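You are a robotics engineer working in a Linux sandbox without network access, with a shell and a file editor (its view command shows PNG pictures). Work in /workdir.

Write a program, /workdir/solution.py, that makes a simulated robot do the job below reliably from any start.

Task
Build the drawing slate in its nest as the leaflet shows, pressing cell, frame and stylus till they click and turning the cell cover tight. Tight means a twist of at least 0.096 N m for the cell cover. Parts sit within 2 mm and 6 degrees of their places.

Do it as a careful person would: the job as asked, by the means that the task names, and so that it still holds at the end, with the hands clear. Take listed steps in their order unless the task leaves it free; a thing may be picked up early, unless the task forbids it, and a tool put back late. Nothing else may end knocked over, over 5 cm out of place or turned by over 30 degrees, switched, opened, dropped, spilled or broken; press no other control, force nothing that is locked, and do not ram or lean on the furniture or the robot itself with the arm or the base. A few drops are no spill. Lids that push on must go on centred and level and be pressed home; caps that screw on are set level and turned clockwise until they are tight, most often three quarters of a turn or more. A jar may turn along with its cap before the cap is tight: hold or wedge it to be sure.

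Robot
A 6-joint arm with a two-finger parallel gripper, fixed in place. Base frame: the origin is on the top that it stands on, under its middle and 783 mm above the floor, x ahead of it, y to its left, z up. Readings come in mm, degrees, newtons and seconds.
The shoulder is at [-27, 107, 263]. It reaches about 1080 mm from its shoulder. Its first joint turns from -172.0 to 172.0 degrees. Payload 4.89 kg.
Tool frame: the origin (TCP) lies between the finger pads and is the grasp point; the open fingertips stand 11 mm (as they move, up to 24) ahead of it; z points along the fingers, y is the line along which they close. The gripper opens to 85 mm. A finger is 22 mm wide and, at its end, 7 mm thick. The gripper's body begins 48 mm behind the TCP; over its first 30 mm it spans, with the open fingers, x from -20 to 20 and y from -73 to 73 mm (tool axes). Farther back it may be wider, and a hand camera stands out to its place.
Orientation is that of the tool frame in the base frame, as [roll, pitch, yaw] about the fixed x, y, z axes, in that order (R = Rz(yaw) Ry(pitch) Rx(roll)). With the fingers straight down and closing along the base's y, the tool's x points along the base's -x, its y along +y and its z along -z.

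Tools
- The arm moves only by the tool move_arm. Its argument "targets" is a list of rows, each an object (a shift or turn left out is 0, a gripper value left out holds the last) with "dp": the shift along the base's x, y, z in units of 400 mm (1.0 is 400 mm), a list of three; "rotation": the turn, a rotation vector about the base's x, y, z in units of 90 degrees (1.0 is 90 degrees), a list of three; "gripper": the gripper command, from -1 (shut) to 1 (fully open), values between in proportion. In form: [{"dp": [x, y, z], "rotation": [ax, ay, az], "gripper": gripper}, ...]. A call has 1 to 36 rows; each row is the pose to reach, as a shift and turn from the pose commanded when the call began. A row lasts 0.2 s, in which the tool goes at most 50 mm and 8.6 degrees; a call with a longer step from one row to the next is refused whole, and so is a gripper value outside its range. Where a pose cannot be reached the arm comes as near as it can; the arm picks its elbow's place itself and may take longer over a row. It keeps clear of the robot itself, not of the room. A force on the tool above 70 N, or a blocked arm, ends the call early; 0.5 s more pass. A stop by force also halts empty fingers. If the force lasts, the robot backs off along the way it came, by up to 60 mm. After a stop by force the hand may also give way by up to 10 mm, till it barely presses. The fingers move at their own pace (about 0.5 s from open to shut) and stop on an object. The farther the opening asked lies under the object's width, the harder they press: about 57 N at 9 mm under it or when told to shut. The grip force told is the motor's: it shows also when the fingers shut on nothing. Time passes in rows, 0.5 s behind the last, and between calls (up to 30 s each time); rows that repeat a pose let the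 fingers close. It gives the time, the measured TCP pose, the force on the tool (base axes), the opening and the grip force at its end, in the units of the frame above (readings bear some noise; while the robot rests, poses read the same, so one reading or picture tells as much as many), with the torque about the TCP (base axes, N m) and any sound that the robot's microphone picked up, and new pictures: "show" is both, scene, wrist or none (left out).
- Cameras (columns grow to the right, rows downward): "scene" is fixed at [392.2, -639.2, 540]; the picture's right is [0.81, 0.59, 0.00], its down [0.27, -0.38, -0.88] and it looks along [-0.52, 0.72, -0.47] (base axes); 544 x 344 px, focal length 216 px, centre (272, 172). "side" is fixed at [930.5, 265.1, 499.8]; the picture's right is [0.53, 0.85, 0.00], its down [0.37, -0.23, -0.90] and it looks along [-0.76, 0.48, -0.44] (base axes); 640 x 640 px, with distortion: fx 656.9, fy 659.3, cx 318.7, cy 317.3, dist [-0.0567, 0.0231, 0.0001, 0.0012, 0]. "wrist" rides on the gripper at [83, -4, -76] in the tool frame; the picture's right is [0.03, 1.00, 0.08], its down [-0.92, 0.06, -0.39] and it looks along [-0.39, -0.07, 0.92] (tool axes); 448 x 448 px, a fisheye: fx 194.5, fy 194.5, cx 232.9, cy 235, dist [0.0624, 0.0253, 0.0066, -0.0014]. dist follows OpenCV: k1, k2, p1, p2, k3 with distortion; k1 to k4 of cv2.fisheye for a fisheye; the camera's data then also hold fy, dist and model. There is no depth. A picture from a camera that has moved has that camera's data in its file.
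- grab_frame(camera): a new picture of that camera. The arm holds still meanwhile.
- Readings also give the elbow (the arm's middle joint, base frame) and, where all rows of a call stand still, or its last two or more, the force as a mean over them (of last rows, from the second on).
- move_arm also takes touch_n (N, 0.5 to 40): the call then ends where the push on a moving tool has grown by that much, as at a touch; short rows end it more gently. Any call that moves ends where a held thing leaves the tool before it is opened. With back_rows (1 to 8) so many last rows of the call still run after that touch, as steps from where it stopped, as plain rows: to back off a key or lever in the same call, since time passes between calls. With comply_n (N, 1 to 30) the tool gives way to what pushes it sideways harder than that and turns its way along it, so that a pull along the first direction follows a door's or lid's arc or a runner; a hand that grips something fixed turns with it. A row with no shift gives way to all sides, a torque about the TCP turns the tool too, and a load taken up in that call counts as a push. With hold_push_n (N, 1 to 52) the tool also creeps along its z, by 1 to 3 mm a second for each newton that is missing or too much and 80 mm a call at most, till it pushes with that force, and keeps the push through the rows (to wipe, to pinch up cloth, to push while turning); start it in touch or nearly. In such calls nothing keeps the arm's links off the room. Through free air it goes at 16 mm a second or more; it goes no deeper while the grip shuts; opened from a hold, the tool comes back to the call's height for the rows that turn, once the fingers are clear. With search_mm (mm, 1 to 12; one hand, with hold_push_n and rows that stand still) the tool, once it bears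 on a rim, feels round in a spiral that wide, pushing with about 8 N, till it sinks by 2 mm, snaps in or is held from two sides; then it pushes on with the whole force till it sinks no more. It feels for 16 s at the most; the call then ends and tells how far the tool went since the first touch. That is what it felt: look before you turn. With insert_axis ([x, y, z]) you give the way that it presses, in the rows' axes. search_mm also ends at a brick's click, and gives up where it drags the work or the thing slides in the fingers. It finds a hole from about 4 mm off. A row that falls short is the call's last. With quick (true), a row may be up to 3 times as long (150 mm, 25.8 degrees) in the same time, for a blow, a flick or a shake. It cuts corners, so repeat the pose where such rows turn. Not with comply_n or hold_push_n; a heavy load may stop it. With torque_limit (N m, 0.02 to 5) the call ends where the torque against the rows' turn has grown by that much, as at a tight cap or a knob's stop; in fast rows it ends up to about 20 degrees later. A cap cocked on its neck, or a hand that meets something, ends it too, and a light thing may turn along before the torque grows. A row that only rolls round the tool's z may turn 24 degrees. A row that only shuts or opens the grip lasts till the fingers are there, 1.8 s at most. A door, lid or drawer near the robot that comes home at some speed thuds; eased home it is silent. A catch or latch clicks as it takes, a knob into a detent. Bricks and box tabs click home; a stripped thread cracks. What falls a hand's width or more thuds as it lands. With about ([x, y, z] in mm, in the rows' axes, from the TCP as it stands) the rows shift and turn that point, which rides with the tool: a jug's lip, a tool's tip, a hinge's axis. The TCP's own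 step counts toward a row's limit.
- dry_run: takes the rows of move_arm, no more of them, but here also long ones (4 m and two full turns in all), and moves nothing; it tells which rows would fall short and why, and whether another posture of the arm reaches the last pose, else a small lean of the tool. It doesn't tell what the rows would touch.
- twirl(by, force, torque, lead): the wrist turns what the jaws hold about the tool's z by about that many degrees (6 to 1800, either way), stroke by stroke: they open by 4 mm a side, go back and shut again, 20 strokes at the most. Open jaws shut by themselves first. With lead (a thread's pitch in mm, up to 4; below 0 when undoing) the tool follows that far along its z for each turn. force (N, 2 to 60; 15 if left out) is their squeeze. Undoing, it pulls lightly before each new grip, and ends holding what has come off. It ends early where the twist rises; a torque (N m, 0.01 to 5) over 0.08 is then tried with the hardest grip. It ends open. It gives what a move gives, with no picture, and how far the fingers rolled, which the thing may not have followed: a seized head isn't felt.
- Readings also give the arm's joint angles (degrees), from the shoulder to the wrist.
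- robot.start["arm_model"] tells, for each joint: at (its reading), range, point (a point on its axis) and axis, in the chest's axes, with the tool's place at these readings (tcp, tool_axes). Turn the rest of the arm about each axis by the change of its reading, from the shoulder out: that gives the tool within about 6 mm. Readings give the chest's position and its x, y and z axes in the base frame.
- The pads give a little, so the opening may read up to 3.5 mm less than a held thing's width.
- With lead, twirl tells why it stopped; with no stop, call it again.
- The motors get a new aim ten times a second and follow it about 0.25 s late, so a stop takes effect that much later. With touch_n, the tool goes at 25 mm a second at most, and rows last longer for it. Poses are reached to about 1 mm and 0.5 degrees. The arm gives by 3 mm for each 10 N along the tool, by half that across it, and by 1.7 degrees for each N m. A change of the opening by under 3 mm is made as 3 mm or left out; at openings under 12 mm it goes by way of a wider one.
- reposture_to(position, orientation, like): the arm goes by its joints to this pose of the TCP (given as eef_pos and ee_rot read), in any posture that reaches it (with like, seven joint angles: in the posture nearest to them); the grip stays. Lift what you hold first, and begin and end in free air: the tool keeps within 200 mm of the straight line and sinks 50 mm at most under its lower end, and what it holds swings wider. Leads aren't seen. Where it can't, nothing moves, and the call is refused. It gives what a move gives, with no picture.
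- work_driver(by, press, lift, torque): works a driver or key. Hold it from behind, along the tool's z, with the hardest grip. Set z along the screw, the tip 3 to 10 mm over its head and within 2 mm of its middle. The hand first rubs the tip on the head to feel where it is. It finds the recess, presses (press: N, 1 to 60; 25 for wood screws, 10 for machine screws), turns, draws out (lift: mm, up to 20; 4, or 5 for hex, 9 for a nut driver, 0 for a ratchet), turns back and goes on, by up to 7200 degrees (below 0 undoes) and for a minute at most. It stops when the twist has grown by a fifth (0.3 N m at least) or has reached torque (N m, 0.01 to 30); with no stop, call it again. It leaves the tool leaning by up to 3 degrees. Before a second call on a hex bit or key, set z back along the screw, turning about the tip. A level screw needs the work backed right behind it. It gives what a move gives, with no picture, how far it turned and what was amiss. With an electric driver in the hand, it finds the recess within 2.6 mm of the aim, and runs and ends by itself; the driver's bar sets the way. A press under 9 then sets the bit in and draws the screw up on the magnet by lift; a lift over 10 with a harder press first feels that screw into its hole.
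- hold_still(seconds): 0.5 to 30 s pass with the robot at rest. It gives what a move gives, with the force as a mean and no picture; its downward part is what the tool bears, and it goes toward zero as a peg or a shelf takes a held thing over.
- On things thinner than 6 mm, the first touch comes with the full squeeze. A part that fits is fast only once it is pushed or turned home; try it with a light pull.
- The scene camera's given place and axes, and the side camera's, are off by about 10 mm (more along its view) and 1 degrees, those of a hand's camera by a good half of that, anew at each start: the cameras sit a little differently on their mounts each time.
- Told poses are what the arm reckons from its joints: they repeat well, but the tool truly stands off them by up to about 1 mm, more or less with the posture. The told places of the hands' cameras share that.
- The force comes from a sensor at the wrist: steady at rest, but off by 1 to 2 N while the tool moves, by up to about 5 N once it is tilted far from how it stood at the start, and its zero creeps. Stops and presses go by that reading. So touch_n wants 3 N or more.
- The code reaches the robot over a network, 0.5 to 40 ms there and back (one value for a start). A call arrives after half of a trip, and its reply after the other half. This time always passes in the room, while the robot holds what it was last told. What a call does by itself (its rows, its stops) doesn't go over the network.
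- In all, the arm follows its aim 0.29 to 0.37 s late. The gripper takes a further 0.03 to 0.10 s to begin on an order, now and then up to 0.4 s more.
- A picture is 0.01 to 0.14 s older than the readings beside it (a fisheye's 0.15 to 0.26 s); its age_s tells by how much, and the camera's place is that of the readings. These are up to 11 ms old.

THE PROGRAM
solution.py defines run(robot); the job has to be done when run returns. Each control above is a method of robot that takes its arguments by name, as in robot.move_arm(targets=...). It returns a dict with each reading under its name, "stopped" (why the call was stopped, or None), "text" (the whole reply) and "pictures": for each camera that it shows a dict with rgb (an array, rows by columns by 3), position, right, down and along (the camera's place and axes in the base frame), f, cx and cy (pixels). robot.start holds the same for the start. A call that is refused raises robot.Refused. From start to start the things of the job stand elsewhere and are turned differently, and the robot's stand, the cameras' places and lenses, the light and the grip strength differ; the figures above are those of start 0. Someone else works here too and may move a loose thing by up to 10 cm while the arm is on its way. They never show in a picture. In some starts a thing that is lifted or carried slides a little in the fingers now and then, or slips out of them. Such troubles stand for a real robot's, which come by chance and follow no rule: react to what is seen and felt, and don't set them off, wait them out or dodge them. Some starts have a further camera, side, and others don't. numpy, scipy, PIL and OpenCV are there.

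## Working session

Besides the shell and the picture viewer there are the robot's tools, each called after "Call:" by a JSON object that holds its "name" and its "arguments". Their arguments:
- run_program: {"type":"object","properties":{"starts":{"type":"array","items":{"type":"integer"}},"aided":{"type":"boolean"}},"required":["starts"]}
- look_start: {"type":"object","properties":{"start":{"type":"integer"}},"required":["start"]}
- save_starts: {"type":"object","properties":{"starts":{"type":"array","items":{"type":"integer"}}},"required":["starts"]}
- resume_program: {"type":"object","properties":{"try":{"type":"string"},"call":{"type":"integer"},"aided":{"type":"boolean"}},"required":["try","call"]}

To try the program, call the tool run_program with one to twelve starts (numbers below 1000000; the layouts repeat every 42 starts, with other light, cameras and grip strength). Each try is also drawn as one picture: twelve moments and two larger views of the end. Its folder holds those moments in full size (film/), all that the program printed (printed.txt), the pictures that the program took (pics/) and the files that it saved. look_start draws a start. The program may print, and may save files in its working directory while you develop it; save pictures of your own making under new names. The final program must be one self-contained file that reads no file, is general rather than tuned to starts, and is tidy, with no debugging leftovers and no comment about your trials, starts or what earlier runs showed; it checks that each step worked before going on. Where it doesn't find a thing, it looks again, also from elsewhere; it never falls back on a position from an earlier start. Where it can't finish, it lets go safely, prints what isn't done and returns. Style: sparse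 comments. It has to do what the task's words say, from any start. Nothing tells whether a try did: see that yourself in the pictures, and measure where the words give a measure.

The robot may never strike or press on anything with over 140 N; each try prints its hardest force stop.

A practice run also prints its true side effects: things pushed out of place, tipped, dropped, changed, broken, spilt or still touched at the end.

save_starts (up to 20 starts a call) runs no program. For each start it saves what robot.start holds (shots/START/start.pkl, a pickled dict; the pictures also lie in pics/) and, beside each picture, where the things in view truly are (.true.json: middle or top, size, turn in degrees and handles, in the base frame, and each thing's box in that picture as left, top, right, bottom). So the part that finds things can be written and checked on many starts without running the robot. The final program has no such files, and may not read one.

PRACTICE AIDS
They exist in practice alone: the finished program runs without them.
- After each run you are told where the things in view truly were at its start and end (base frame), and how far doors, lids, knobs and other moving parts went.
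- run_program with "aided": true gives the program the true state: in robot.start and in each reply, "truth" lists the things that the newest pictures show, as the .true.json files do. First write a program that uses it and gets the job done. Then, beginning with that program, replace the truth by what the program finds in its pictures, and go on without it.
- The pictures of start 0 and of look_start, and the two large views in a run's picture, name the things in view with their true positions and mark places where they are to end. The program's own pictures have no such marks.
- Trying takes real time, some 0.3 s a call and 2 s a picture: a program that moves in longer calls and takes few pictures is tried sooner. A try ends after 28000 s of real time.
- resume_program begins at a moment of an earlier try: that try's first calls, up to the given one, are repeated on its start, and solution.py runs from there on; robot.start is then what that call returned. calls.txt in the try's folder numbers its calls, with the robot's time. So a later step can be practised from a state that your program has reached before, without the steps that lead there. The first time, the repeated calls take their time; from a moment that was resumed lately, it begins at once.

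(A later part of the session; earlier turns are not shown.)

```bash
cd /workdir && wc -l src/*.py && cat src/d2_job.py
```

```text
  228 src/a_core.py
  161 src/b1_fit.py
  209 src/b2_parts.py
  154 src/b3_spot.py
  186 src/c_arm.py
  283 src/d1_bench.py
  577 src/d2_job.py
 1798 total
# ---------------------------------------------------------------- choosing a grip

@dataclass
class Move:
    """A way to take a part to a goal; hold is the tool's pose in the part's frame."""
    cost: float
    hold: Pose
    width: float
    spare: float
    goal: Pose = None


def holds(part, leans):
    asides = (0, -5, 5, -10, 10) if part.name == "slider" else (0, -6, 6) if not part.period else (0,)
    for grip, flip, lean, aside in itertools.product(part.grips, (0, 180), leans, asides):
        shift = np.clip(0.6 * lean, -8, 8) + aside
        if abs(shift) <= max(8, asides[-1]):
            R = down(grip.yaw + flip) @ turn([0, lean, 0])
            rise = max(0, 11 * abs(R[2, 0]) - 0.6)
            middle = grip.at + rise * UP + shift * down(grip.yaw + flip)[:, 0]
            lost = max(0, rise - shift * R[2, 0])
            cost = grip.cost + abs(lean) / 2 + 1.5 * abs(shift) + 2 * abs(aside)
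            cost += 6 * lost + 20 * max(0, lost - grip.spare)
            yield Move(cost, Pose(middle - R[:, 2] * tip_length(grip.width), R), grip.width, max(0, grip.spare - lost))


@lru_cache
def finger_points(width, play):
    """The undersides of the fingers as they close on that width from so much farther out."""
    reach = np.arange(0.5, play + 17, 1.3)
    rise = np.interp(reach - play, (7, 7.1, 13, 17), (0, 3.5, 7, 25))
    return np.array([(x, side * (width / 2 + y), tip_length(width) - z)
                     for x in np.linspace(-11, 11, 15) for side in (-1, 1) for y, z in zip(reach, rise)])


def clutter(view, tool, width):
    """How uneven the picture is where the fingers would come down."""
    steps = []
    for side in (-1, 1):
        spots = corners(np.linspace(-12, 12, 13), side * (width / 2 + np.linspace(3, 13, 6)), [tip_length(width)])
        colours = view.sample(view.project(tool(spots))).reshape(13, 6, 3)
        steps += [norm(np.diff(colours, axis=axis), axis=-1).ravel() for axis in (0, 1)]
    return np.clip(np.concatenate(steps) / 30 - 0.5, 0, 1).mean()


# ---------------------------------------------------------------- the job

@dataclass
class Step:
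    name: str
    carrier: str   # the part that its seat is on
    seat: tuple
    depth: float   # the height from which it enters the seat
    slack: float   # how far above the seat it may be let go
    top: float     # the height at which the fingers feel it
    clicks: bool = False


STEPS = [Step("magnet", "back", (-40, 0, FLOOR), 3, 4, 5),
         Step("magnet", "back", (4, 0, FLOOR), 3, 4, 5),
         Step("board", "back", (53, 0, 7.1), 5.6, 2.7, 4.6),
         Step("cell", "board", (0, 15.5, 1.6), 3, 5.6, 3.2, True),
         Step("slider", "back", SLIDER_SEAT, 8, 3.5, 17),
         Step("key", "board", (0, -18.2, 1.6), 4, 2.0, 12.6),
         Step("screen", "back", (-18, 0, 8.9), 5, 1.8, 4),
         Step("frame", "back", (0, 0, 9.5), 11, 3.6, 6.7, True),
         Step("cover", "frame", (53, 15.5, 4.6), 4, 6.5, 13.6),
         Step("stylus", "frame", (-18, 36, 7.7), 7, 4.0, 8, True)]
TIGHT = 1.5 * 0.096  # N m, with a margin for the sensor
POKES = [(0, 0), (1.2, 0), (-1.2, 0), (0, 1.1), (0, -1.1), (2.5, 0), (-2.5, 0)]


class Job:
    def __init__(self, robot):
        self.arm = Arm(robot)
        self.bench, self.taken_from = None, None
        self.todo, self.done = list(STEPS), []

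    def build(self):
        try:
            self.bench = Bench(self.arm)
        except Trouble:
            self.let_go()
            self.bench = Bench(self.arm)
        for _ in range(len(STEPS) + 8):
            self.install(self.todo[0])
            if not self.todo or self.todo[0].name in ("screen", "frame"):
                self.review()
            if not self.todo:
                return
        raise Missing("parts keep leaving their seats")

    def seat(self, step):
        bench = self.bench
        carrier = next((seen.pose for seen in bench.seated if seen.part.name == step.carrier), bench.slate)
        return carrier @ Pose(np.multiply(step.seat, bench.scale))

    def review(self):
        """Takes up again the steps of loose-fitting parts that are not seen, or under the frame felt, in their seats."""
        bench, closed = self.bench, not self.bench.wanted("frame")
        view = bench.look_at(bench.slate([30, -20, 0]), 55)
        for step, seen in list(zip(self.done, bench.seated)):
            gone = step.name in ("magnet", "slider", "key", "screen") and seen.bareness(view) > 0.2
            if closed and step.name in ("slider", "key") and not gone:
                gone = abs(self.press(step, seen.pose)) > 1.5
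            if gone:
                LOG("TROUBLE", step.name, "gone from its seat", seen.bareness(view))
                print(f"Trying the {step.name} again: it is no longer in its seat.")
                self.done.remove(step)
                bench.seated.remove(seen)
                bench.leads[step.name].insert(0, seen)
                bench.strayed.add(step.name)
                self.todo = sorted(self.todo + [step], key=STEPS.index)

    def install(self, step):
        """Gets a part home, whatever comes between, unless an earlier step has to be taken up again."""
        goal, trouble = self.seat(step), "it could not be held the right way"
        self.arm.sounds, self.failed = "", []
        self.regrips, self.doubts, self.drags, self.threaded, self.righted = 0, 0, 0, False, False
        for _ in range(14):
            try:
                if not self.bring(step, goal):
                    continue
                if step.name == "cover":  # its thread tugs at the slate as it takes, which can jolt the key out
                    self.review()
                if step is self.todo[0]:
                    self.doubts += 1
                    seen = self.finish(step, goal)
                    self.bench.leads[step.name].pop(0)
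                    self.bench.seated.append(replace(seen, pose=spun(seen.pose.yaw, [*seen.pose.p[:2], goal.p[2]])))
                    self.done.append(self.todo.pop(0))
                return
            except Trouble as error:
                LOG("TROUBLE", step.name, str(error)[:150])
                print(f"Trying the {step.name} again: {error}.")
                trouble, self.righted = error, False
                self.bench.strayed.add(step.name)
                self.let_go()
        raise Missing(f"the {step.name} would not go in: {trouble}")

    def bring(self, step, goal):
        """Puts the part on its seat, or else makes one move toward that; tells which."""
        seen = self.lead = self.uncovered(step.name)
        if step.name == "key" and seen.pose.tilt > 25:
            self.lift_out(seen)
            return False
        if step.name in self.bench.strayed and not (self.caught(step) or self.righted) and seen.upturned:
            (self.lay_down if step.name == "key" else self.turn_over)(seen)
            return False
        if self.on_seat(step, seen, goal) and (self.doubts < 2 or self.caught(step) or step.name == "cover"):
            return True
        self.doubts = 0
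        if seen.part.body:
            self.stand_up(seen)
            return False
        if seen.part.size[2] < 6 and sum(apart(tool.p, seen.pose.p) < 20 for tool in self.failed) >= 2 + self.drags:
            self.drags += 2
            self.drag(seen)
            return False

        def seating(seen):
            goals = [(0, goal @ spun(yaw)) for yaw in range(0, 360, seen.part.period or 15)]
            part = replace(seen.part, grips=[grip for grip in seen.part.grips if grip.seats])
            most_lean = 6 if step.name in ("magnet", "cell") else 30
            return self.choose(replace(seen, part=part), goals, most_lean, max(0.0, step.slack - 1.2))
        move = seating(seen)
        if move.cost > 30:
            stops = [(extra + 10 + 25 * self.regrips + seating(Sighting(seen.part, pose)).cost, pose)
                     for extra, pose in self.stops(seen)]
            detour = self.choose(seen, stops)
            if detour.cost <= move.cost:
                self.regrips += 1
                self.shelve(seen, detour)
                return False
        self.pick(seen, move)
        if step.name == "cover":
            self.slide_in(move)
        else:
            self.insert(seen.part, move, step)
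        return True

    def uncovered(self, name):
        """Finds a part, first moving away what lies on it, or a frame close beside it once a grip has failed."""
        bench = self.bench
        seen = bench.find(name)
        for other in bench.others(seen):
            room = 12 if self.failed and other.part.name == "frame" else -3
            if other.part.name in ("frame", "stylus") and other.distance(seen.outline, 2) < room + 7:
                other = bench.find(other.part.name)
                if other.distance(seen.outline, 2) < room:
                    self.shelve(other, self.choose(other, self.clearings(other, (0, -20, 20))))
                    self.failed = []
                    return bench.find(name)
        return seen

    def rest(self, yaw, ahead=0.0):
        """A bare spot on the back's floor, or later on the screen, for changing the grip."""
        place = (-18, 0, 12.9) if any(step.name == "screen" for step in self.done) else (-18, 24, FLOOR)
        return self.bench.slate @ spun(yaw, np.multiply(place, self.bench.scale) + [0, ahead, 0])

    def stops(self, seen):
        """Where a part may be set down on its way, to be taken anew, each with its cost."""
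        if seen.part.size[0] < 22:
            return [(0, self.rest(yaw)) for yaw in range(0, 360, 30)]
        if seen.part.name == "stylus":  # it cannot roll from the diagonals of the frame's window
            return [(0, self.rest(yaw) @ Pose([-2, 0, 0])) for yaw in (-151, -29, 29, 151)]
        turns = [(10, seen.pose @ spun(yaw)) for yaw in (-25, -15, 15, 25) if seen.part.period]
        return turns + [(cost + 30, pose) for cost, pose in self.clearings(seen, (-60, -35, 35, 60))[:12]]

    def clearings(self, seen, turns):
        """Places beside the nest to set a part down, the nearer and roomier the cheaper."""
        bench, goals = self.bench, []
        for x, y, yaw in itertools.product(range(-420, -130, 12), range(-150, 90, 12), turns):
            there = Sighting(seen.part, spun(seen.pose.yaw + yaw, bench.slate([x, y, 8])))
            outline = there.outline
            room = min([other.distance(outline, 2) for other in bench.others(seen)]
                       + [there.distance(other.pose.p, 2) for other in bench.others(seen)]
                       + [-box_distance(bench.slate.inv()(outline)[:, :2] - [-300, -30], [200, 175]).max()])
            goals.append((norm(there.pose.p - seen.pose.p) / 10 + 3 * max(0, 20 - room), there.pose))
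        return sorted(goals, key=lambda goal: goal[0])[:40]

    def choose(self, seen, goals, most_lean=42, drop=0.0):
        """The best grip that serves both where the part lies and so far above one of the goals."""
        arm, depths = self.arm, self.bench.relief(seen)

        def cost_at(tool, width, play, spare):
            cost = arm.strain(tool, width + 4 * play, (0, 35))
            if cost == np.inf or depths(tool(arm.underside))[1] > -3:
                return np.inf
            deep = depths(tool(finger_points(width, play)))
            cost += np.interp(deep, (0, spare, spare + 1, spare + 10), (0, 3 * spare, 40, 70)) @ (1, 0.25)
            return cost if deep[0] < 16 else np.inf
        moves = list(holds(seen.part, range(-most_lean, most_lean + 1, 6)))
        for move in moves:
            tool = seen.pose @ move.hold
            move.cost += cost_at(tool, move.width, 4, move.spare)
            if move.cost < np.inf and seen.views:
                move.cost += 40 * clutter(seen.views[0], tool, move.width)
                alike = [q for q in self.failed if norm(q.p - tool.p) < 7 and abs(q.R[:, 1] @ tool.R[:, 1]) > 0.8]
                move.cost += 25 * len(alike)
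        best = replace(moves[0], cost=np.inf)
        for move in sorted(moves, key=lambda move: move.cost):
            for extra, goal in goals:
                if move.cost + extra + 1 < best.cost:
                    cost = move.cost + extra + cost_at(goal.shifted(drop * UP) @ move.hold, move.width, 2.5, 0.6)
                    if cost < best.cost:
                        best = replace(move, cost=cost, goal=goal)
        return best

    def pick(self, seen, move):
        """Takes a part, and corrects the move's hold to how it truly sits in the fingers."""
        arm, part, pose = self.arm, seen.part, seen.pose
        if not move.goal:
            raise Missing(f"the {part.name} is out of reach")
        LOG("choose", move.cost, move.width, move.hold.p, "lean", 180 - move.hold.tilt, "yaw", wrap((move.goal @ move.hold).yaw + 180 - self.bench.slate.yaw))
        lowest = move.hold(corners((-11, 11), [0], [tip_length(move.width)]))[:, 2].min()
        across = (pose @ move.hold).R[:, 1]
        up = pose.R[:, 2] if part.name == "slider" and pose.tilt < 35 else UP
        above, up = part.size[2] - lowest + 5 + pose.tilt / 6, unit(up - across * (across @ up))
        arm.travel((pose @ move.hold).shifted((above + 6) * up), self.bench.level, move.width + 16)
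        views = seen.views + [arm.look()]
        pose, match = refine(views, part.shape, pose, (1, 1, pose.tilt > 1, 2))
        pose = levelled(part, pose)
        LOG("pre", pose.p - seen.pose.p, match, sight=Sighting(part, pose, views))
        if match[-1] < 0.2 and not self.bench.in_slot(part, pose.p):
            raise Trouble(f"the {part.name} is no longer there")
        tool = pose @ move.hold
        arm.settle(tool.shifted(above * up), move.width + 8)
        self.failed.append(tool)
        fallen = part.name in self.bench.strayed or pose.p[2] < self.bench.slate.p[2] - 5
        if arm.sink(tool.shifted(-2.5 * (fallen and (lowest < 1.4 or part.size[2] < 6)) * up), up):
            LOG("touched", (arm.pose.p - tool.p) @ up)
            if (arm.pose.p - tool.p) @ up > move.spare + 1.8:
                raise Trouble(f"something is in the way beside the {part.name}")
            arm.push(3)
            arm.push(3, gap=move.width - 4)
        else:
            arm.jaws(move.width - 4)
        off = tool.inv()(arm.pose.p) * [1, 0, 1]
        LOG("grip", off, arm.gap - move.width, arm.reply["grasp_force"], shot=1)
        if abs(arm.gap - move.width) > 2.5:
            raise Trouble(f"the {part.name} was not gripped")
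        move.hold, self.taken_from = move.hold @ Pose(off), arm.pose
        body = corners((-0.5, 0, 0.5), (-0.5, 0, 0.5), [0.5]) * part.size
        arm.load = np.c_[move.hold.inv()(body), np.zeros(len(body))]
        self.lead = seen
        arm.through([arm.aim.shifted(12 * up)], step=5)
        self.failed.pop()

    def insert(self, part, move, step):
< truncated lines 299-316 >
...ghts + 0.15 * np.arange(len(heights)))
        if heights[-1] > step.slack and deepest < len(heights) - 1:
            poke(*POKES[deepest])
        self.release(move)

    def slide_in(self, move):
        """Slides the held cover into its hole from the frame's end, where the thread's tug rocks the key least."""
        arm, tool = self.arm, move.goal @ move.hold
        sides = turn(np.outer(self.bench.slate.yaw - np.arange(0, 136, 45), UP)) @ [5.5, 0, 0]
        side = next((side for side in sides if arm.clearance(tool.shifted(side), move.width) > -2), sides[-1])
        beside = tool.shifted(10 * UP + side)
        arm.travel(beside.shifted(5 * UP), self.bench.level)
        arm.settle(beside)
        LOG("beside", wrap(heading(side) - self.bench.slate.yaw), arm.clearance(tool.shifted(side), move.width), arm.gap - move.width, shot=1)
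        arm.feel(13, 1.0)
        arm.slide(12, -1.4 * side)  # the firm push steadies the slate, but makes the tool lag
        arm.push(3, [arm.aim.shifted(0.4 * side)] * 6)
        LOG("slid in", (move.goal @ move.hold).inv()(arm.pose.p), arm.reply["ft_force"], arm.reply["moment"])
        self.release(move)

    def release(self, move):
        arm = self.arm
        arm.jaws(move.width + 5)
        self.lead.pose, self.taken_from, arm.load = move.goal, None, arm.load[:0]
        arm.through([arm.aim.shifted(16 * UP)], step=5)

    def shelve(self, seen, move):
        """Sets a part down for the while."""
        self.pick(seen, move)
        self.arm.travel((move.goal @ move.hold).shifted(12 * UP), self.bench.level + 15)
        self.arm.feel(32, 1.5)
        LOG("shelved", self.arm.pose.p - (move.goal @ move.hold).p, shot=1)
        self.release(move)

    def drag(self, seen):
        """Draws a flat part out of a tight corner, with the fingertips on its top."""
        arm, part, depths = self.arm, seen.part, self.bench.relief(seen)

        def hindrance(points, shift):
            return 9 * sum(max(0, depths(points + share * shift)[0]) for share in np.linspace(0, 1, 9))

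        def cost(shift):
            there = seen.pose.shifted(shift)
            return self.choose(Sighting(part, there), [(0, there)], 6).cost + hindrance(seen.outline + 2 * UP, shift)
        shift = min((turn(way * UP) @ [length, 0, 0] for length in (10, 20, 30) for way in range(0, 360, 20)), key=cost)
        top = seen.pose(part.size[2] * UP) + (tip_length(0) - 0.5) * UP
        tools = [Pose(top + ahead * unit(shift), down(yaw)) for ahead in (3, 7) for yaw in range(0, 360, 15)]
        tool = min(tools, key=lambda q: hindrance(q(finger_points(0, 1)), shift) + arm.strain(q, 0, (0, 35)))
        LOG("drag", self.bench.slate.R.T @ shift, cost(shift))
        arm.travel(tool.shifted(8 * UP), self.bench.level, 0)
        if arm.feel(12) and arm.allows(tool.shifted(shift)):
            arm.slide(3, shift, 1.5, touch_n=10)
            seen.pose = seen.pose.shifted(shift)
        arm.shift(12 * UP)

    def stand_up(self, seen):
        """Lays a fallen key or slider on the bare spot with its top to the front, or tips it upright from there."""
        bench, part, pose = self.bench, seen.part, seen.pose
        resting = norm(pose.p - self.rest(0).p) < 6
        views = seen.views
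        if resting:
            height = self.rest(0).p[2] - bench.slate.p[2] + 33.5
            views = [bench.look_at(pose.p, height, yaws=[yaw]) for yaw in range(-100, 101, 20)]
        votes = [chamfer_vote(view, part, refine([view], part.shape, pose, (1, 0, 0, 2))[0]) for view in views]
        LOG("votes", np.array(votes), sight=Sighting(part, pose, views))
        if sum(votes) < 0:
            pose = seen.pose = pose @ spun(180)
        body = pose @ part.body
        way = heading(body.R[:, 2])
        if not resting or abs(wrap(way - bench.slate.yaw + 90)) > 25:
            yaws = 0, -15, 15, -60, 60, -120, 120, 180
            goals = [(abs(yaw) / 2, self.rest(yaw - 90 + pose.yaw - way)) for yaw in yaws]
            return self.shelve(seen, self.choose(seen, goals))
        length, width = bench.parts[part.name].size[2], abs(np.cross(UP, part.body.R[:, 2])) @ part.size
        self.tip(seen, way, pose.p + (min(12.3, 0.83 * length) - length / 2) * body.R[:, 2] + 0.3 * UP, width, body.p)
        self.righted = True

    def lift_out(self, seen):
        """Pinches a key that is stuck aslant from above, across its axis, and leaves it to settle on the bare spot."""
        part, own = seen.part, seen.pose @ (seen.part.body or Pose())
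        level = spun(heading(own.R[:, 2]), seen.pose(part.size[2] / 2 * UP) - 3 * UP)
        aslant = level.inv() @ seen.pose
        grips = [Grip(UP, yaw, max(part.size), 2.5, abs(yaw)) for yaw in range(-30, 31, 15)]
        seen.part, seen.pose = replace(part, shape=part.shape.at(aslant.p, aslant.R), grips=grips, period=360), level
        self.shelve(seen, self.choose(seen, self.stops(seen), 18))

    def lay_down(self, seen):
        """Takes an upturned key to the bare spot and tips it on its side."""
        self.shelve(seen, self.choose(seen, self.stops(seen)))
        seen = self.bench.find("key")
        pose, (width, _, height), front = seen.pose, seen.part.size, -self.bench.slate.R[:, 1]
        if seen.part.body or norm(pose.p - self.rest(0).p) > 6:
            raise Trouble("the key did not stay where it was put")
        corner = [*pose.p[:2], self.rest(0).p[2] + 0.5] + (12.6 - width / 2) * front
        self.tip(seen, heading(front), corner, width, pose.p + (height * UP - width * front) / 2)

    def turn_over(self, seen):
        """Lays an upturned cell or cover aslant on a seated part, or tips it past its balance from there."""
        slate, R, cell = self.bench.slate, seen.pose.R, seen.part.name == "cell"
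        prop = self.seat(STEPS[1])((0, 12, 5)) if cell else self.rest(0)(4.5 * UP)
        middle = seen.pose((1.6 if cell else 4.6) * UP)

        def skew(R):
            return np.hypot(*R[:2, 2]) - R[:, 2] @ slate.R[:, 1]
        if apart(middle, prop) > (4 if cell else 10) or skew(R) > 0.15:
            turns = turn(np.outer(range(0, 360, 15), UP)) @ R
            return self.shelve(seen, self.choose(seen, [(150 * skew(R), Pose(prop, R)) for R in turns]))
        corner = [*middle[:2], max(self.rest(0).p[2] + 0.8, middle[2] - 6)] + slate.R[:, 1]
        foot = middle + slate.R @ [0, 14, 6]
        self.tip(seen, slate.yaw - 90, corner, seen.part.size[0], foot, 90 if seen.pose.tilt > 14 else 102)

    def tip(self, seen, way, corner, width, foot, angle=90):
        """Pinches a part with the fingers' corners, raises the side that points that way, and sets it on its foot."""
        R = down(way) @ turn([0, 55, 0])
        tool = Pose(corner + R @ [11, 0, -tip_length(width)], R)
        turned = Pose(self.rest(0, 6).p, down(self.bench.slate.yaw + 90) @ turn([0, 55 - angle, 0]) @ R.T) @ Pose(-foot)
        self.shelve(seen, Move(0, seen.pose.inv() @ tool, width, 1.5, turned @ seen.pose))

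    def finish(self, step, goal):
        """Checks by eye that the part is on its seat, drives it home, and checks by touch that it is down."""
        seen = self.check(step, goal)
        if not seen:
            raise Trouble(f"the {step.name} is off its seat")
        home = Pose([*seen.pose.p[:2], goal.p[2]], goal.R)
        if step.name == "cover":
            self.tighten(home.p, seen.pose.yaw)
        height = self.press(step, home)
        if abs(height) > 1.2 or step.clicks and "snap" not in self.arm.sounds and height > 0.6:
            self.doubts += not step.clicks
            raise Trouble(f"the {step.name} is not down on its seat")
        if step.name in ("board", "frame"):
            seen = self.check(step, goal) or seen
        return seen

    def caught(self, step):
        """Whether the part has clicked or threaded in, and so is not to be pulled off again."""
        return self.threaded or step.clicks and "snap" in self.arm.sounds

    def on_seat(self, step, seen, goal):
        """Whether a part lies on its seat, as far as the eye can tell."""
        off, period = goal.inv() @ seen.pose, seen.part.period
        LOG("CHECK", step.name, off.p, off.yaw, off.tilt) if norm(off.p) < 20 else 0
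        if self.caught(step):
            return norm(off.p[:2]) < 5
        cocked = seen.part.body or off.tilt > (6 if step.name == "cover" else 15)
        askew = period and abs(wrap(off.yaw, period)) > 5.5
        return not (cocked or askew) and norm(off.p[:2]) < 2.6 and -3.5 < off.p[2] < step.depth + 1.5

    def check(self, step, goal):
        bench, part = self.bench, self.bench.parts[step.name].seated()
        if step.name == "key" and not bench.wanted("frame"):  # too little of it shows for a fit
            seen = Sighting(part, goal, [bench.look_at(goal.p, 50)])
            return seen if seen.bareness(*seen.views) < 0.2 else None
        seen = bench.inspect(part, goal.p, goal)
        return seen if seen and self.on_seat(step, seen, goal) else None

    def press(self, step, goal):
        """Bears on a part, ever harder if it has to click; gives how far it then stands above its seat."""
        arm, k = self.arm, self.bench.scale
        gap, x, y = np.multiply({"frame": (64, -9, 0), "board": (0, 0, -18.2)}.get(step.name, (0, 0, 0)), k)
        top = goal([x, y, step.top * k])
        over = top + (tip_length(gap) + 8) * UP
        tools = [Pose(over, down(goal.yaw + yaw)) for yaw in range(0, 360, 180 if gap else 5)]
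        tool = min(tools, key=lambda q: (arm.strain(q, gap, (-8, 16)), -arm.clearance(q, gap)))
        arm.travel(tool, self.bench.level, gap)
        arm.feel(11)
        arm.push(3)
        LOG("press", step.name, arm.tip - top[2])
        if step.name == "magnet" and arm.tip > top[2] + 1.1:
            arm.push(9, search_mm=2.5)
        if step.name == "frame" and self.caught(step) and arm.tip > top[2] + 1.2:  # the slate rides on the nest's rim
            arm.slide(8, 4 * unit(self.seat(step).p - goal.p))
            LOG("slid home", self.seat(step).p - goal.p, arm.tip - top[2], arm.reply["ft_force"])
        for force in (8, 14, 20, 27, 34, 42, 50) if step.clicks else ():
            if "snap" not in arm.sounds:
                arm.push(force, **({"search_mm": 2.5} if (step.name, force) == ("cell", 34) else {}))
                LOG("push", force, arm.tip - top[2], arm.sounds)
        for _ in range(1 + step.clicks):
            arm.push(3)
        height = arm.tip - top[2]
        LOG("HEIGHT", step.name, height, arm.sounds)
        arm.shift(12 * UP)
        return height

    def arc(self, axis):
        """The poses of a clockwise stroke about the cover, leaning as far as the leaflet makes it needful."""
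        arm, arcs = self.arm, []
        for lean in (0, -3, -6, -9, -12, -16, 5):
            R = down(arm.bearing(axis)) @ turn([0, lean, 0])
            hold = Pose((6.8 * self.bench.scale + 10 * abs(R[2, 0])) * UP - R[:, 2] * tip_length(15), R)
            poses = [spun(yaw, axis) @ hold for yaw in np.arange(150, -151, -1.5)]
            for allowed, run in itertools.groupby(poses, lambda q: arm.allows(q, 30, (0, 12))):
                run = list(run)
                spare = max(0, len(run) - 125) // 2
                arcs.append((allowed * min(len(run), 90) - abs(lean), run[spare:spare + 125]))
        return max(arcs, key=lambda arc: arc[0])[1]

    def tighten(self, axis, fin):
        """Turns the cover by the faces or the ends of its fin, stroke by stroke, till it is tight."""
        arm, arc = self.arm, self.arc(axis)
        for count in range(12):
            stroke = list(itertools.dropwhile(lambda q: abs(wrap(q.yaw - fin, 90)) > 0.8, arc))
            if len(stroke) < 6:
                raise Missing("there is no room to turn the cover")
            width = self.bench.scale * (4.7 if abs(wrap(stroke[0].yaw - fin, 180)) < 45 else 25)
            arm.travel(stroke[0].shifted(12 * UP), -np.inf if count else self.bench.level, width + 9)
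            arm.settle(arm.aim)
            if arm.feel(min(12, 10.5 + count / 2), 1.5) and arm.pose.p[2] > stroke[0].p[2] + 4:
                raise Trouble("the fingers did not get round the cover's fin")
            zero = arm.reply["moment"][2]
            arm.jaws(width - 7)
            LOG("stroke", len(stroke), 180 - stroke[0].tilt, width, arm.gap - width, arm.reply["ft_force"], arm.reply["moment"][2] * 10, zero * 10)
            tight = self.screw(stroke[1:], zero)
            LOG("turned", wrap(stroke[0].yaw - arm.pose.yaw), arm.tip - axis[2], arm.reply["moment"][2] * 10, arm.sounds)
            fin += arm.pose.yaw - stroke[0].yaw
            self.threaded = True
            arm.follow([arm.pose] * 2)
            arm.jaws(width + 9)
            arm.shift((stroke[0].p[2] + 12 - arm.aim.p[2]) * UP, 5)
            if tight:
                return
        raise Trouble("the cover's thread did not take")

    def screw(self, stroke, zero):
        """Runs a stroke, briskly while the cover turns freely and else step by step; tells whether it came tight."""
        arm, twists = self.arm, []
        while stroke and sum(twists[-3:]) < 3 * TIGHT:
            if len(twists) >= 3 and max(twists[-2:]) < 0.06:
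                arm.push(4, stroke[:1] * 2 + stroke[:-1:2] + stroke[-1:], torque_limit=0.1)
                reached = np.argmin([abs(wrap(q.yaw - arm.pose.yaw)) for q in stroke])
                stroke, twists = stroke[reached + 1:], []
                LOG("brisk", len(stroke), arm.reply["moment"][2] * 10)
            else:
                q = stroke.pop(0)
                arm.follow([Pose([*q.p[:2], arm.aim.p[2]], q.R)] * 3)
                twists.append(arm.reply["moment"][2] - zero)
                LOG("twist", twists[-1] * 10)
                if twists[-1] > 2 * TIGHT:
                    return True
        return sum(twists[-3:]) >= 3 * TIGHT

    def let_go(self):
        """Puts back what is held, opens the fingers and lifts them clear."""
        arm = self.arm
        if self.taken_from:
            if "left the tool" in arm.reply["text"] or arm.reply["grasp_force"] < 3:
                self.lead.pose = Pose([*arm.pose.p[:2], self.bench.slate.p[2]])
            else:
                with suppress(Trouble):
                    arm.travel(self.taken_from.shifted(8 * UP), self.bench.level)
                arm.feel(arm.tip - self.bench.slate.p[2] + 10, 1.5)
        self.taken_from, arm.load = None, arm.load[:0]
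        arm.jaws(arm.gap + 6)
        level = self.bench.level if self.bench else 90
        arm.shift(max(0.0, level - arm.pose.p[2]) * UP, 8)

    def withdraw(self):
        with suppress(Trouble):
            self.let_go()
            if self.bench:
                self.bench.look_at(self.bench.slate([-60, -20, 0]), 140)


def run(robot):
    job = Job(robot)
    try:
        job.build()
    except Exception as error:
        print(f"Stopped: {error}. Not done: {', '.join(step.name for step in job.todo) or 'the last check'}.")
    job.withdraw()
```

```bash
cd /workdir && sed -n 95,150p runs/118_start12618/log.txt | cut -c1-220; echo; grep -n -E "beside|slid in|TROUBLE cover" runs/118_*/log.txt | cut -c1-200
```

```text
  729 #88 HEIGHT frame 0.31 snap
  738 #90 inspect frame [0.12 0.02 9.95] 0.13 0.33 [0.56 0.59] False | err [-1.01 0.02 1.63] -0.21 tilt 0
  738 #90 CHECK frame [0.12 0.02 0.83] 0.13 0.49
  751 #92 inspect cover [ 66.13 -83.6 -7.88] 49.99 0.00 [0.72 0.79] False | err [-0.71 0.22 -0.15] 0.00 tilt 0
  751 #92 choose 66.50 27.07 [-3.94 0. 26.54] lean 30.00 yaw 0.13
  760 #93 pre [ 0.05 -0.03 -0.27] [0.7 0.79 0.86] | err [-0.66 0.19 -0.42] 0.00 tilt 0
  770 #93 touched 2.11
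  774 #94 grip [-1.53 -0. -1.2 ] -0.67 17.90 | hand [ 8.42 -0.23 -4.08] 180 tilt 1
  789 #95 beside 0.00 33.49 -0.67 | hand [ 6.89 -0.83 -2.73] 179 tilt 1
  801 #95 slid in [-2.88 0.09 0.43] [-2.1, 3.0, 8.3] [-0.32, -0.24, -0.2]
  825 #96 press slider -0.04
  827 #96 HEIGHT slider -0.04 
  835 #96 press key -0.07
  837 #96 HEIGHT key -0.07 
  852 #98 inspect cover [54.15 14.99 14.65] 0.30 7.79 [0.85 0.6 ] False | err [-0.89 0.75 0.56] -0.00 tilt 13
  852 #98 CHECK cover [ 3.19 -0.05 1.21] 0.17 7.79
  852 #98 TROUBLE cover the cover is off its seat
  866 #100 inspect cover [54.37 15.18 14.88] -0.01 11.88 [0.84 0.54] False | err [-1.15 0.53 0.71] 0.00 tilt 13
  866 #100 CHECK cover [3.4 0.14 1.45] -0.14 11.88
  866 #100 choose 31.55 27.07 [ 2.16 0.58 26.01] lean 12.00 yaw -59.87
  876 #101 pre [ 0.08 -0.06 -0.27] [0.81 0.52 0.6 ] | err [-1.1 0.45 0.44] 0.00 tilt 13
  883 #101 touched 1.24
  886 #102 grip [-1. -0. -4.2] -3.37 1.20 | hand [ 7.14 -0.93 -0.73] 164 tilt 12
  886 #102 TROUBLE cover the cover was not gripped
  905 #105 inspect cover [54.17 15.71 13.45] -1.88 0.00 [0.7 0.4 0.28] False | err [-1.65 0.76 -0.58] 0.00 tilt 13
  905 #105 CHECK cover [3.21 0.68 0.01] -2.02 0.00
  905 #105 choose 19.24 27.07 [ 0. 0. 24.84] lean 0.00 yaw -74.87
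  909 #106 pre [ 0. -0.02 0.01] [0.69 0.4 0.28 0.27] | err [-1.65 0.74 -0.57] 0.00 tilt 13
  918 #106 touched 0.75
  922 #107 grip [-0.34 -0. -1.45] -0.17 17.30 | hand [-1.25 -0.7 -4.69] -104 tilt 13
  929 #108 beside 0.00 0.60 -0.17 | hand [-0.91 -1.11 -4.5 ] -104 tilt 13
  940 #108 slid in [-0.72 1.8 -0.02] [0.0, 4.8, 3.7] [0.05, 0.0, 0.06]
  963 #109 press slider -0.04
  964 #109 HEIGHT slider -0.04 
  972 #109 press key -0.07
  974 #109 HEIGHT key -0.07 
  989 #111 inspect cover [54.58 14.54 14.65] 1.94 10.02 [0.82 0.59] False | err [-0.57 0.86 0.51] 0.00 tilt 14
  989 #111 CHECK cover [ 3.61 -0.5 1.21] 1.81 10.02
  989 #111 TROUBLE cover the cover is off its seat
 1003 #113 inspect cover [54.3 14.4 14.58] 2.03 8.59 [0.85 0.61] False | err [-0.45 0.73 0.48] 0.00 tilt 14
 1003 #113 CHECK cover [ 3.34 -0.63 1.14] 1.90 8.59
 1003 #113 choose 50.24 27.07 [-0.78 0.78 25.26] lean 6.00 yaw 105.13
 1011 #114 pre [-0.02 0.07 -0.17] [0.85 0.61 0.64] | err [-0.47 0.76 0.3 ] 0.00 tilt 14
 1018 #114 touched 2.26
 1022 #115 grip [-0.26 0. -2.68] -0.67 16.30 | hand [-2.67 -1.35 -2.53] -134 tilt 13
 1024 #115 TROUBLE cover it slipped out of the fingers
 1046 #118 inspect cover [50.85 15.12 14.27] 1.16 0.00 [0.77 0.3 0.62] False | err [-0.55 0.39 -0.77] -0.00 tilt 0
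 1046 #118 CHECK cover [-0.11 0.1 0.83] 1.03 0.00
 1061 #119 press slider 0.04
 1063 #119 HEIGHT slider 0.04 
 1071 #119 press key 0.01
 1072 #119 HEIGHT key 0.01 
 1094 #122 inspect cover [50.8 15.29 14.39] 0.62 0.00 [0.77 0.31 0.61] False | err [-0.73 0.37 -0.64] 0.00 tilt 0
 1094 #122 CHECK cover [-0.16 0.27 0.95] 0.49 0.00
 1107 #122 stroke 66 9.00 4.51 0.29 [-0.4, 0.3, 0.6] -0.30 -0.10
 1108 #122 twist 0.10

runs/118_start12600/log.txt:93:  677 #94 beside 0.00 5.30 0.02 | hand [-0.07 0.27 -6.99] 90 tilt 0
runs/118_start12600/log.txt:94:  689 #94 slid in [-1.02 1.33 -2.02] [-2.2, 1.8, 3.7] [-0.01, -0.15, 0.01]
runs/118_start12602/log.txt:50:  405 #54 TROUBLE slider something is in the way beside the slider
runs/118_start12602/log.txt:56:  436 #57 TROUBLE slider something is in the way beside the slider
runs/118_start12602/log.txt:62:  462 #60 TROUBLE slider something is in the way beside the slider
runs/118_start12602/log.txt:68:  486 #63 TROUBLE slider something is in the way beside the slider
runs/118_start12602/log.txt:135:  934 #126 beside 0.00 6.49 0.08 | hand [ 0.48 0.42 -6.94] -165 tilt 0
runs/118_start12602/log.txt:136:  946 #126 slid in [ 0.1 0.14 -1.87] [-1.3, -1.9, 2.9] [0.06, -0.08, 0.01]
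runs/118_start12613/log.txt:100:  670 #96 TROUBLE cover it slipped out of the fingers
runs/118_start12613/log.txt:107:  710 #101 beside 0.00 11.25 -0.49 | hand [ 0.5 0.47 -6.86] -104 tilt 0
runs/118_start12613/log.txt:108:  722 #101 slid in [-0.79 0.06 -0.82] [-3.2, -1.2, 3.2] [-0.08, -0.06, 0.01]
runs/118_start12614/log.txt:100:  711 #94 beside 0.00 6.91 -0.03 | hand [-0.53 -0.36 -9.09] 151 tilt 0
runs/118_start12614/log.txt:101:  722 #94 slid in [-0.79 0.42 -1.83] [1.4, -0.4, 3.1] [-0.01, -0.02, 0.0]
runs/118_start12614/log.txt:145:  913 #100 TROUBLE stylus something is in the way beside the stylus
runs/118_start12618/log.txt:103:  789 #95 beside 0.00 33.49 -0.67 | hand [ 6.89 -0.83 -2.73] 179 tilt 1
runs/118_start12618/log.txt:104:  801 #95 slid in [-2.88 0.09 0.43] [-2.1, 3.0, 8.3] [-0.32, -0.24, -0.2]
runs/118_start12618/log.txt:111:  852 #98 TROUBLE cover the cover is off its seat
runs/118_start12618/log.txt:118:  886 #102 TROUBLE cover the cover was not gripped
runs/118_start12618/log.txt:125:  929 #108 beside 0.00 0.60 -0.17 | hand [-0.91 -1.11 -4.5 ] -104 tilt 13
runs/118_start12618/log.txt:126:  940 #108 slid in [-0.72 1.8 -0.02] [0.0, 4.8, 3.7] [0.05, 0.0, 0.06]
runs/118_start12618/log.txt:133:  989 #111 TROUBLE cover the cover is off its seat
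runs/118_start12618/log.txt:140: 1024 #115 TROUBLE cover it slipped out of the fingers
runs/118_start12620/log.txt:114:  780 #126 beside 0.00 14.03 -0.91 | hand [ 0.04 -0.07 -6.74] -51 tilt 0
runs/118_start12620/log.txt:115:  792 #126 slid in [-0.08 0.36 -2.2 ] [0.1, 0.7, 3.5] [0.12, -0.08, 0.02]
runs/118_start12621/log.txt:96:  684 #89 beside 0.00 2.25 0.15 | hand [ 0.75 -0.24 -7.11] -45 tilt 1
runs/118_start12621/log.txt:97:  696 #89 slid in [-0.65 0.25 -1.93] [-0.8, 0.3, 3.4] [-0.15, -0.08, 0.0]
runs/118_start12622/log.txt:100:  659 #100 beside 0.00 31.79 -0.48 | hand [ 0.7 -0.69 -6.16] -105 tilt 0
runs/118_start12622/log.txt:101:  670 #100 slid in [-0.56 0.27 -1.98] [0.3, 0.8, 2.5] [-0.1, 0.06, -0.02]
runs/118_start12623/log.txt:97:  692 #94 beside 0.00 7.58 -0.40 | hand [ 0.09 0.76 -6.45] 132 tilt 0
runs/118_start12623/log.txt:98:  703 #94 slid in [-0.23 0.95 -1.5 ] [1.8, 0.5, 2.2] [0.08, 0.09, 0.04]
runs/118_start12626/log.txt:98:  694 #96 beside 0.00 11.80 0.23 | hand [ 0.48 -0.13 -7.05] 59 tilt 2
runs/118_start12626/log.txt:99:  705 #96 slid in [-0.59 -0.26 -0.91] [1.6, 2.1, 1.9] [0.0, -0.09, 0.04]
runs/118_start12628/log.txt:95:  688 #93 beside 0.00 19.14 0.24 | hand [-0.89 -0.22 -6.31] 16 tilt 1
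runs/118_start12628/log.txt:96:  700 #93 slid in [-0.11 0.4 -2.44] [-0.9, -0.5, 3.5] [0.01, 0.06, 0.02]
runs/118_start12631/log.txt:98:  649 #93 beside 0.00 9.35 0.12 | hand [-0.21 -0.3 -6.7 ] 165 tilt 1
runs/118_start12631/log.txt:99:  660 #93 slid in [-0.57 -0.24 -1.63] [3.8, 0.8, 1.3] [-0.09, 0.05, 0.02]
```

```bash
cd /workdir && cat src/c_arm.py; sed -n 295,320p src/d2_job.py
```

```text
# ---------------------------------------------------------------- arm

GIVE = 0.29  # mm for each newton along the tool


class Arm:
    """Moves the tool, keeping track of the commanded pose that the rows refer to."""

    def __init__(self, robot):
        self.robot, self.reply = robot, robot.start
        self.aim = self.pose
        self.mount, self.balance = Pose(), 1.0
        self.room = lambda points: np.full(len(points), np.inf)
        self.exits = lambda point: []
        model = robot.start["arm_model"]
        point, axis = np.array(model["point"], float), np.array(model["axis"], float)
        self.shoulder = point[0] + robot.start["chest position"]
        self.offset = (point[6] - point[0]) @ axis[1]
        self.span = sum(norm(np.cross(point[b] - point[a], axis[1])) for a, b in ((1, 3), (3, 4)))
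        self.wrist = abs((point[6] - point[4]) @ axis[5])
        self.hand = abs((model["tcp"] - point[5]) @ axis[6])
        camera = robot.start["pictures"]["wrist"]
        lens = self.pose.inv() @ Pose(camera["position"], np.c_[camera["right"], camera["down"], camera["along"]])
        self.eye, housing = lens.p, lens(-14 * UP)
        self.balls = np.array([[0, 0, z, 39] for z in range(-100, -290, -20)] + [[*housing, 28], [50, 0, -105, 18]]
                              + [[-50, y, z, 11] for y in (-7, 7) for z in (-85, -97, -108)]
                              + [[0, y, -62, 24] for y in (-15, 15)], float)
        self.underside = np.r_[lens(corners(range(-21, 22, 3), range(-21, 22, 3), [2])),
                               corners(range(-60, -35, 3), range(-15, 16, 3), [-74])]
        self.load = np.zeros((0, 4))
        self.sounds = ""

    @property
    def pose(self):
        return tool_pose(self.reply)

    @property
    def gap(self):
        return self.reply["finger_gap"]

    @property
    def tip(self):
        """Height of the fingertips' lowest corner."""
        return self.pose(corners((-11, 11), [0], [tip_length(self.gap)]))[:, 2].min()

    def bearing(self, p):
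        """Angle of the first joint that brings the wrist over p."""
        v = np.asarray(p) - self.shoulder
        return heading(v) - np.degrees(np.arcsin(min(1.0, self.offset / np.hypot(*v[:2]))))

    def posture(self, pose):
        """Spare reach (mm) and the last joint's angle at a pose."""
        along = pose.R[:, 2]
        centre = pose.p - self.hand * along
        out, side, _ = turn([0, 0, self.bearing(centre)]).T
        link = unit(np.cross(along, side))
        arm = centre - self.wrist * link - self.shoulder
        roll = np.degrees(np.arctan2(np.cross(pose.R[:, 0], link) @ along, -pose.R[:, 0] @ link))
        stretch = np.hypot(arm @ out, arm[2])
        return min(self.span - stretch, stretch - 190), roll

    def clearance(self, pose, gap):
        finger = np.linspace([0, 42 + gap / 10, -62, 23], [0, gap / 2 + 3, tip_length(gap) - 7, 13], 5)
        finger[-1, 3] = 4
        balls = np.r_[self.balls, self.load, finger, finger * [1, -1, 1, 1]]
        return np.min(self.room(pose(balls[:, :3])) - balls[:, 3]) - 5

    def strain(self, pose, gap=0.0, rises=(0,)):
        """Grows as a pose, or one so far above it, nears the arm's limits or the leaflet; infinite beyond them."""
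        spare, roll = self.posture(pose)
        room = min(self.clearance(pose.shifted(rise * UP), gap) for rise in rises)
        margins = np.array([spare - 8, 168 - abs(roll), 2 * room])
        return np.inf if margins.min() < 0 else np.maximum(0, 20 - margins).sum() / 3 + abs(roll) / 60

    def allows(self, pose, gap=0.0, rises=(0,)):
        return self.strain(pose, gap, rises) < np.inf

    def line(self, a, b, step=45.0, spin=8.0):
        """Poses from a to b, rolling the way that the last joint's range permits."""
        def split(pose):
            lean = swing(-UP, pose.R[:, 2])
            roll = wrap(heading(-turn(-lean) @ pose.R[:, 0]) - self.bearing(pose.p))
            return np.r_[pose.p, lean, roll + self.bearing(pose.p)]
        a, b = split(a), split(b)
        count = max(1, int(np.ceil(max(norm((b - a)[:3]) / step, norm((b - a)[3:]) * 1.1 / spin))))
        return [Pose(x[:3], turn(x[3:6]) @ down(x[6])) for x in np.linspace(a, b, count + 1)[1:]]

    def follow(self, poses, gap=None, **options):
        """Runs the poses as rows; tells why the arm stopped early, if it did."""
        for first in range(0, len(poses), 36):
            part = poses[first:first + 36]
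            rows = [{"dp": ((q.p - self.aim.p) / 400).tolist(),
                     "rotation": (turn_of(q.R @ self.aim.R.T) / 90).tolist()} for q in part]
            if gap is not None:
                rows = [dict(row, gripper=float(np.clip(gap / 42.5 - 1, -1, 1))) for row in rows]
            try:
                self.reply = self.robot.move_arm(targets=rows, **options)
            except self.robot.Refused as refusal:
                raise Trouble(str(refusal)) from refusal
            self.sounds += str(self.reply.get("heard", ""))
            short = [line for line in self.reply["text"].splitlines() if "out of reach" in line]
            stopped = self.reply["stopped"] or " ".join(short)
            self.aim = self.pose if stopped else part[-1]
            if "left the tool" in stopped and len(self.load):
                raise Trouble("it slipped out of the fingers")
            if stopped:
                return stopped
        return ""

    def through(self, poses, gap=None, step=45.0):
        """Moves through free air."""
        rows = [q for a, b in zip([self.aim] + poses, poses) for q in self.line(a, b, step)]
        stopped = self.follow(rows + rows[-1:] * 2, gap)
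        if norm(self.pose.p - self.aim.p) > 1.3 or norm(turn_of(self.pose.R @ self.aim.R.T)) > 1:
            self.aim = self.pose
        if stopped:
            raise Trouble(stopped)

    def travel(self, goal, level, gap=None):
        """Goes up to the level, over to the goal round the leaflet, and down."""
        start, end = (q.shifted(UP * max(0.0, level - q.p[2])) for q in (self.aim, goal))
        narrow, wide = sorted((self.gap, self.gap if gap is None else gap))
        if wide > narrow + 2 and start.p[2] > self.aim.p[2] + 1:
            self.through([start])
        berth = np.clip(min(self.clearance(q, wide) for q in (start, end, goal)) - 1, 0, 5)

        def margin(route, gap=narrow):
            rows = [q for a, b in zip(route, route[1:]) for q in self.line(a, b, 15, 10)]
            return min(0.0, *(min(self.clearance(q, gap) - berth, self.posture(q)[0] - 4) for q in rows))
        if margin([start, end, goal], wide) == 0:
            return self.through([start, end, goal], gap)
        ways = [(start.p, end.p), (start.p, start.p), (end.p, end.p)]
        ways += itertools.product([start.p] + self.exits(start.p), [end.p] + self.exits(end.p))
        route = max(([start, Pose(a, start.R), Pose(b, end.R), end] for a, b in ways), key=margin)
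        if margin(route + [goal]) < margin([start, start]) - 6 - berth:
            raise Trouble("there is no way for the arm")
        self.through(route, gap if gap == narrow else None)
        self.through([end, end, goal], gap)

    def settle(self, goal, gap=None):
        """Comes to a pose closely; the joints ignore tiny steps, so each try starts from a little way off."""
        for count, angle in enumerate((90, 270, 45, 225, 135, 315, 0, 180)):
            aside = goal.shifted(turn([0, 0, self.bearing(goal.p) + angle]) @ [2, 0, 3])
            self.through([aside, aside, goal], gap, 20)
            if apart(goal.p, self.pose.p) < 0.3 + 0.05 * count:
                break

    def shift(self, by, step=20.0, **options):
        return self.follow(self.line(self.aim, self.aim.shifted(by), step), **options)

    def feel(self, depth, step=1.2, up=UP):
        """Tells whether sinking met something; the sensor is noisy on the move, so an early touch has to repeat."""
        end = self.aim.p @ up - depth
        touched = self.shift(-depth * up, step, touch_n=3.5)
        if touched and self.aim.p @ up > end + 5:
            touched = self.shift((end - self.aim.p @ up) * up, step, touch_n=3.5) or self.pose.p @ up > end + 3
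        return bool(touched)

    def sink(self, goal, up=UP):
        """Feels its way down to just the goal's height; tells whether it met something."""
        for _ in range(3):
            short = (self.pose.p - goal.p) @ up
            if short > 0.3 and self.feel(short, 1.5, up):
                return True
        return False

    def jaws(self, gap):
        self.follow([self.aim] * 3, gap)

    def push(self, force, poses=None, **options):
        """Bears down with a force; the commanded pose then lies deeper than the tool by the arm's give."""
        stopped = self.follow(poses or [self.aim] * 6, hold_push_n=force, **options)
        along = self.aim.R[:, 2]
        unloaded = self.pose.p - GIVE * np.array(self.reply["ft_force"])
        self.aim = self.aim.shifted(along * ((unloaded - self.aim.p) @ along))
        return stopped

    def slide(self, force, by, step=0.4, **options):
        self.push(force)
        self.push(force, self.line(self.aim, self.aim.shifted(by), step), **options)

    def look(self):
        picture = self.robot.grab_frame(camera="wrist")["pictures"]["wrist"]
        return View(picture, self.pose, self.gap, self.mount, self.balance)


        LOG("carried", arm.gap - move.width, shot=1)

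        def poke(x, y):
            arm.settle(tool.shifted(tool.R @ [x, y, 0] * [1, 1, 0] + above * UP))
            slid = sag(arm.look(), part, arm.pose @ move.hold.inv())
            arm.feel(above + 3, 1.0)
            LOG("poke", x, y, tool.inv()(arm.pose.p), "slid", slid)
            return arm.pose.p[2] - tool.p[2] - slid
        heights = []
        for x, y in POKES:
            heights.append(poke(x, y))
            if heights[-1] < step.slack or min(heights) < min(max(heights), step.depth) - 1.3:
                break
        deepest = np.argmin(heights + 0.15 * np.arange(len(heights)))
        if heights[-1] > step.slack and deepest < len(heights) - 1:
            poke(*POKES[deepest])
        self.release(move)

    def slide_in(self, move):
        """Slides the held cover into its hole from the frame's end, where the thread's tug rocks the key least."""
        arm, tool = self.arm, move.goal @ move.hold
        sides = turn(np.outer(self.bench.slate.yaw - np.arange(0, 136, 45), UP)) @ [5.5, 0, 0]
        side = next((side for side in sides if arm.clearance(tool.shifted(side), move.width) > -2), sides[-1])
        beside = tool.shifted(10 * UP + side)
        arm.travel(beside.shifted(5 * UP), self.bench.level)
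        arm.settle(beside)
```

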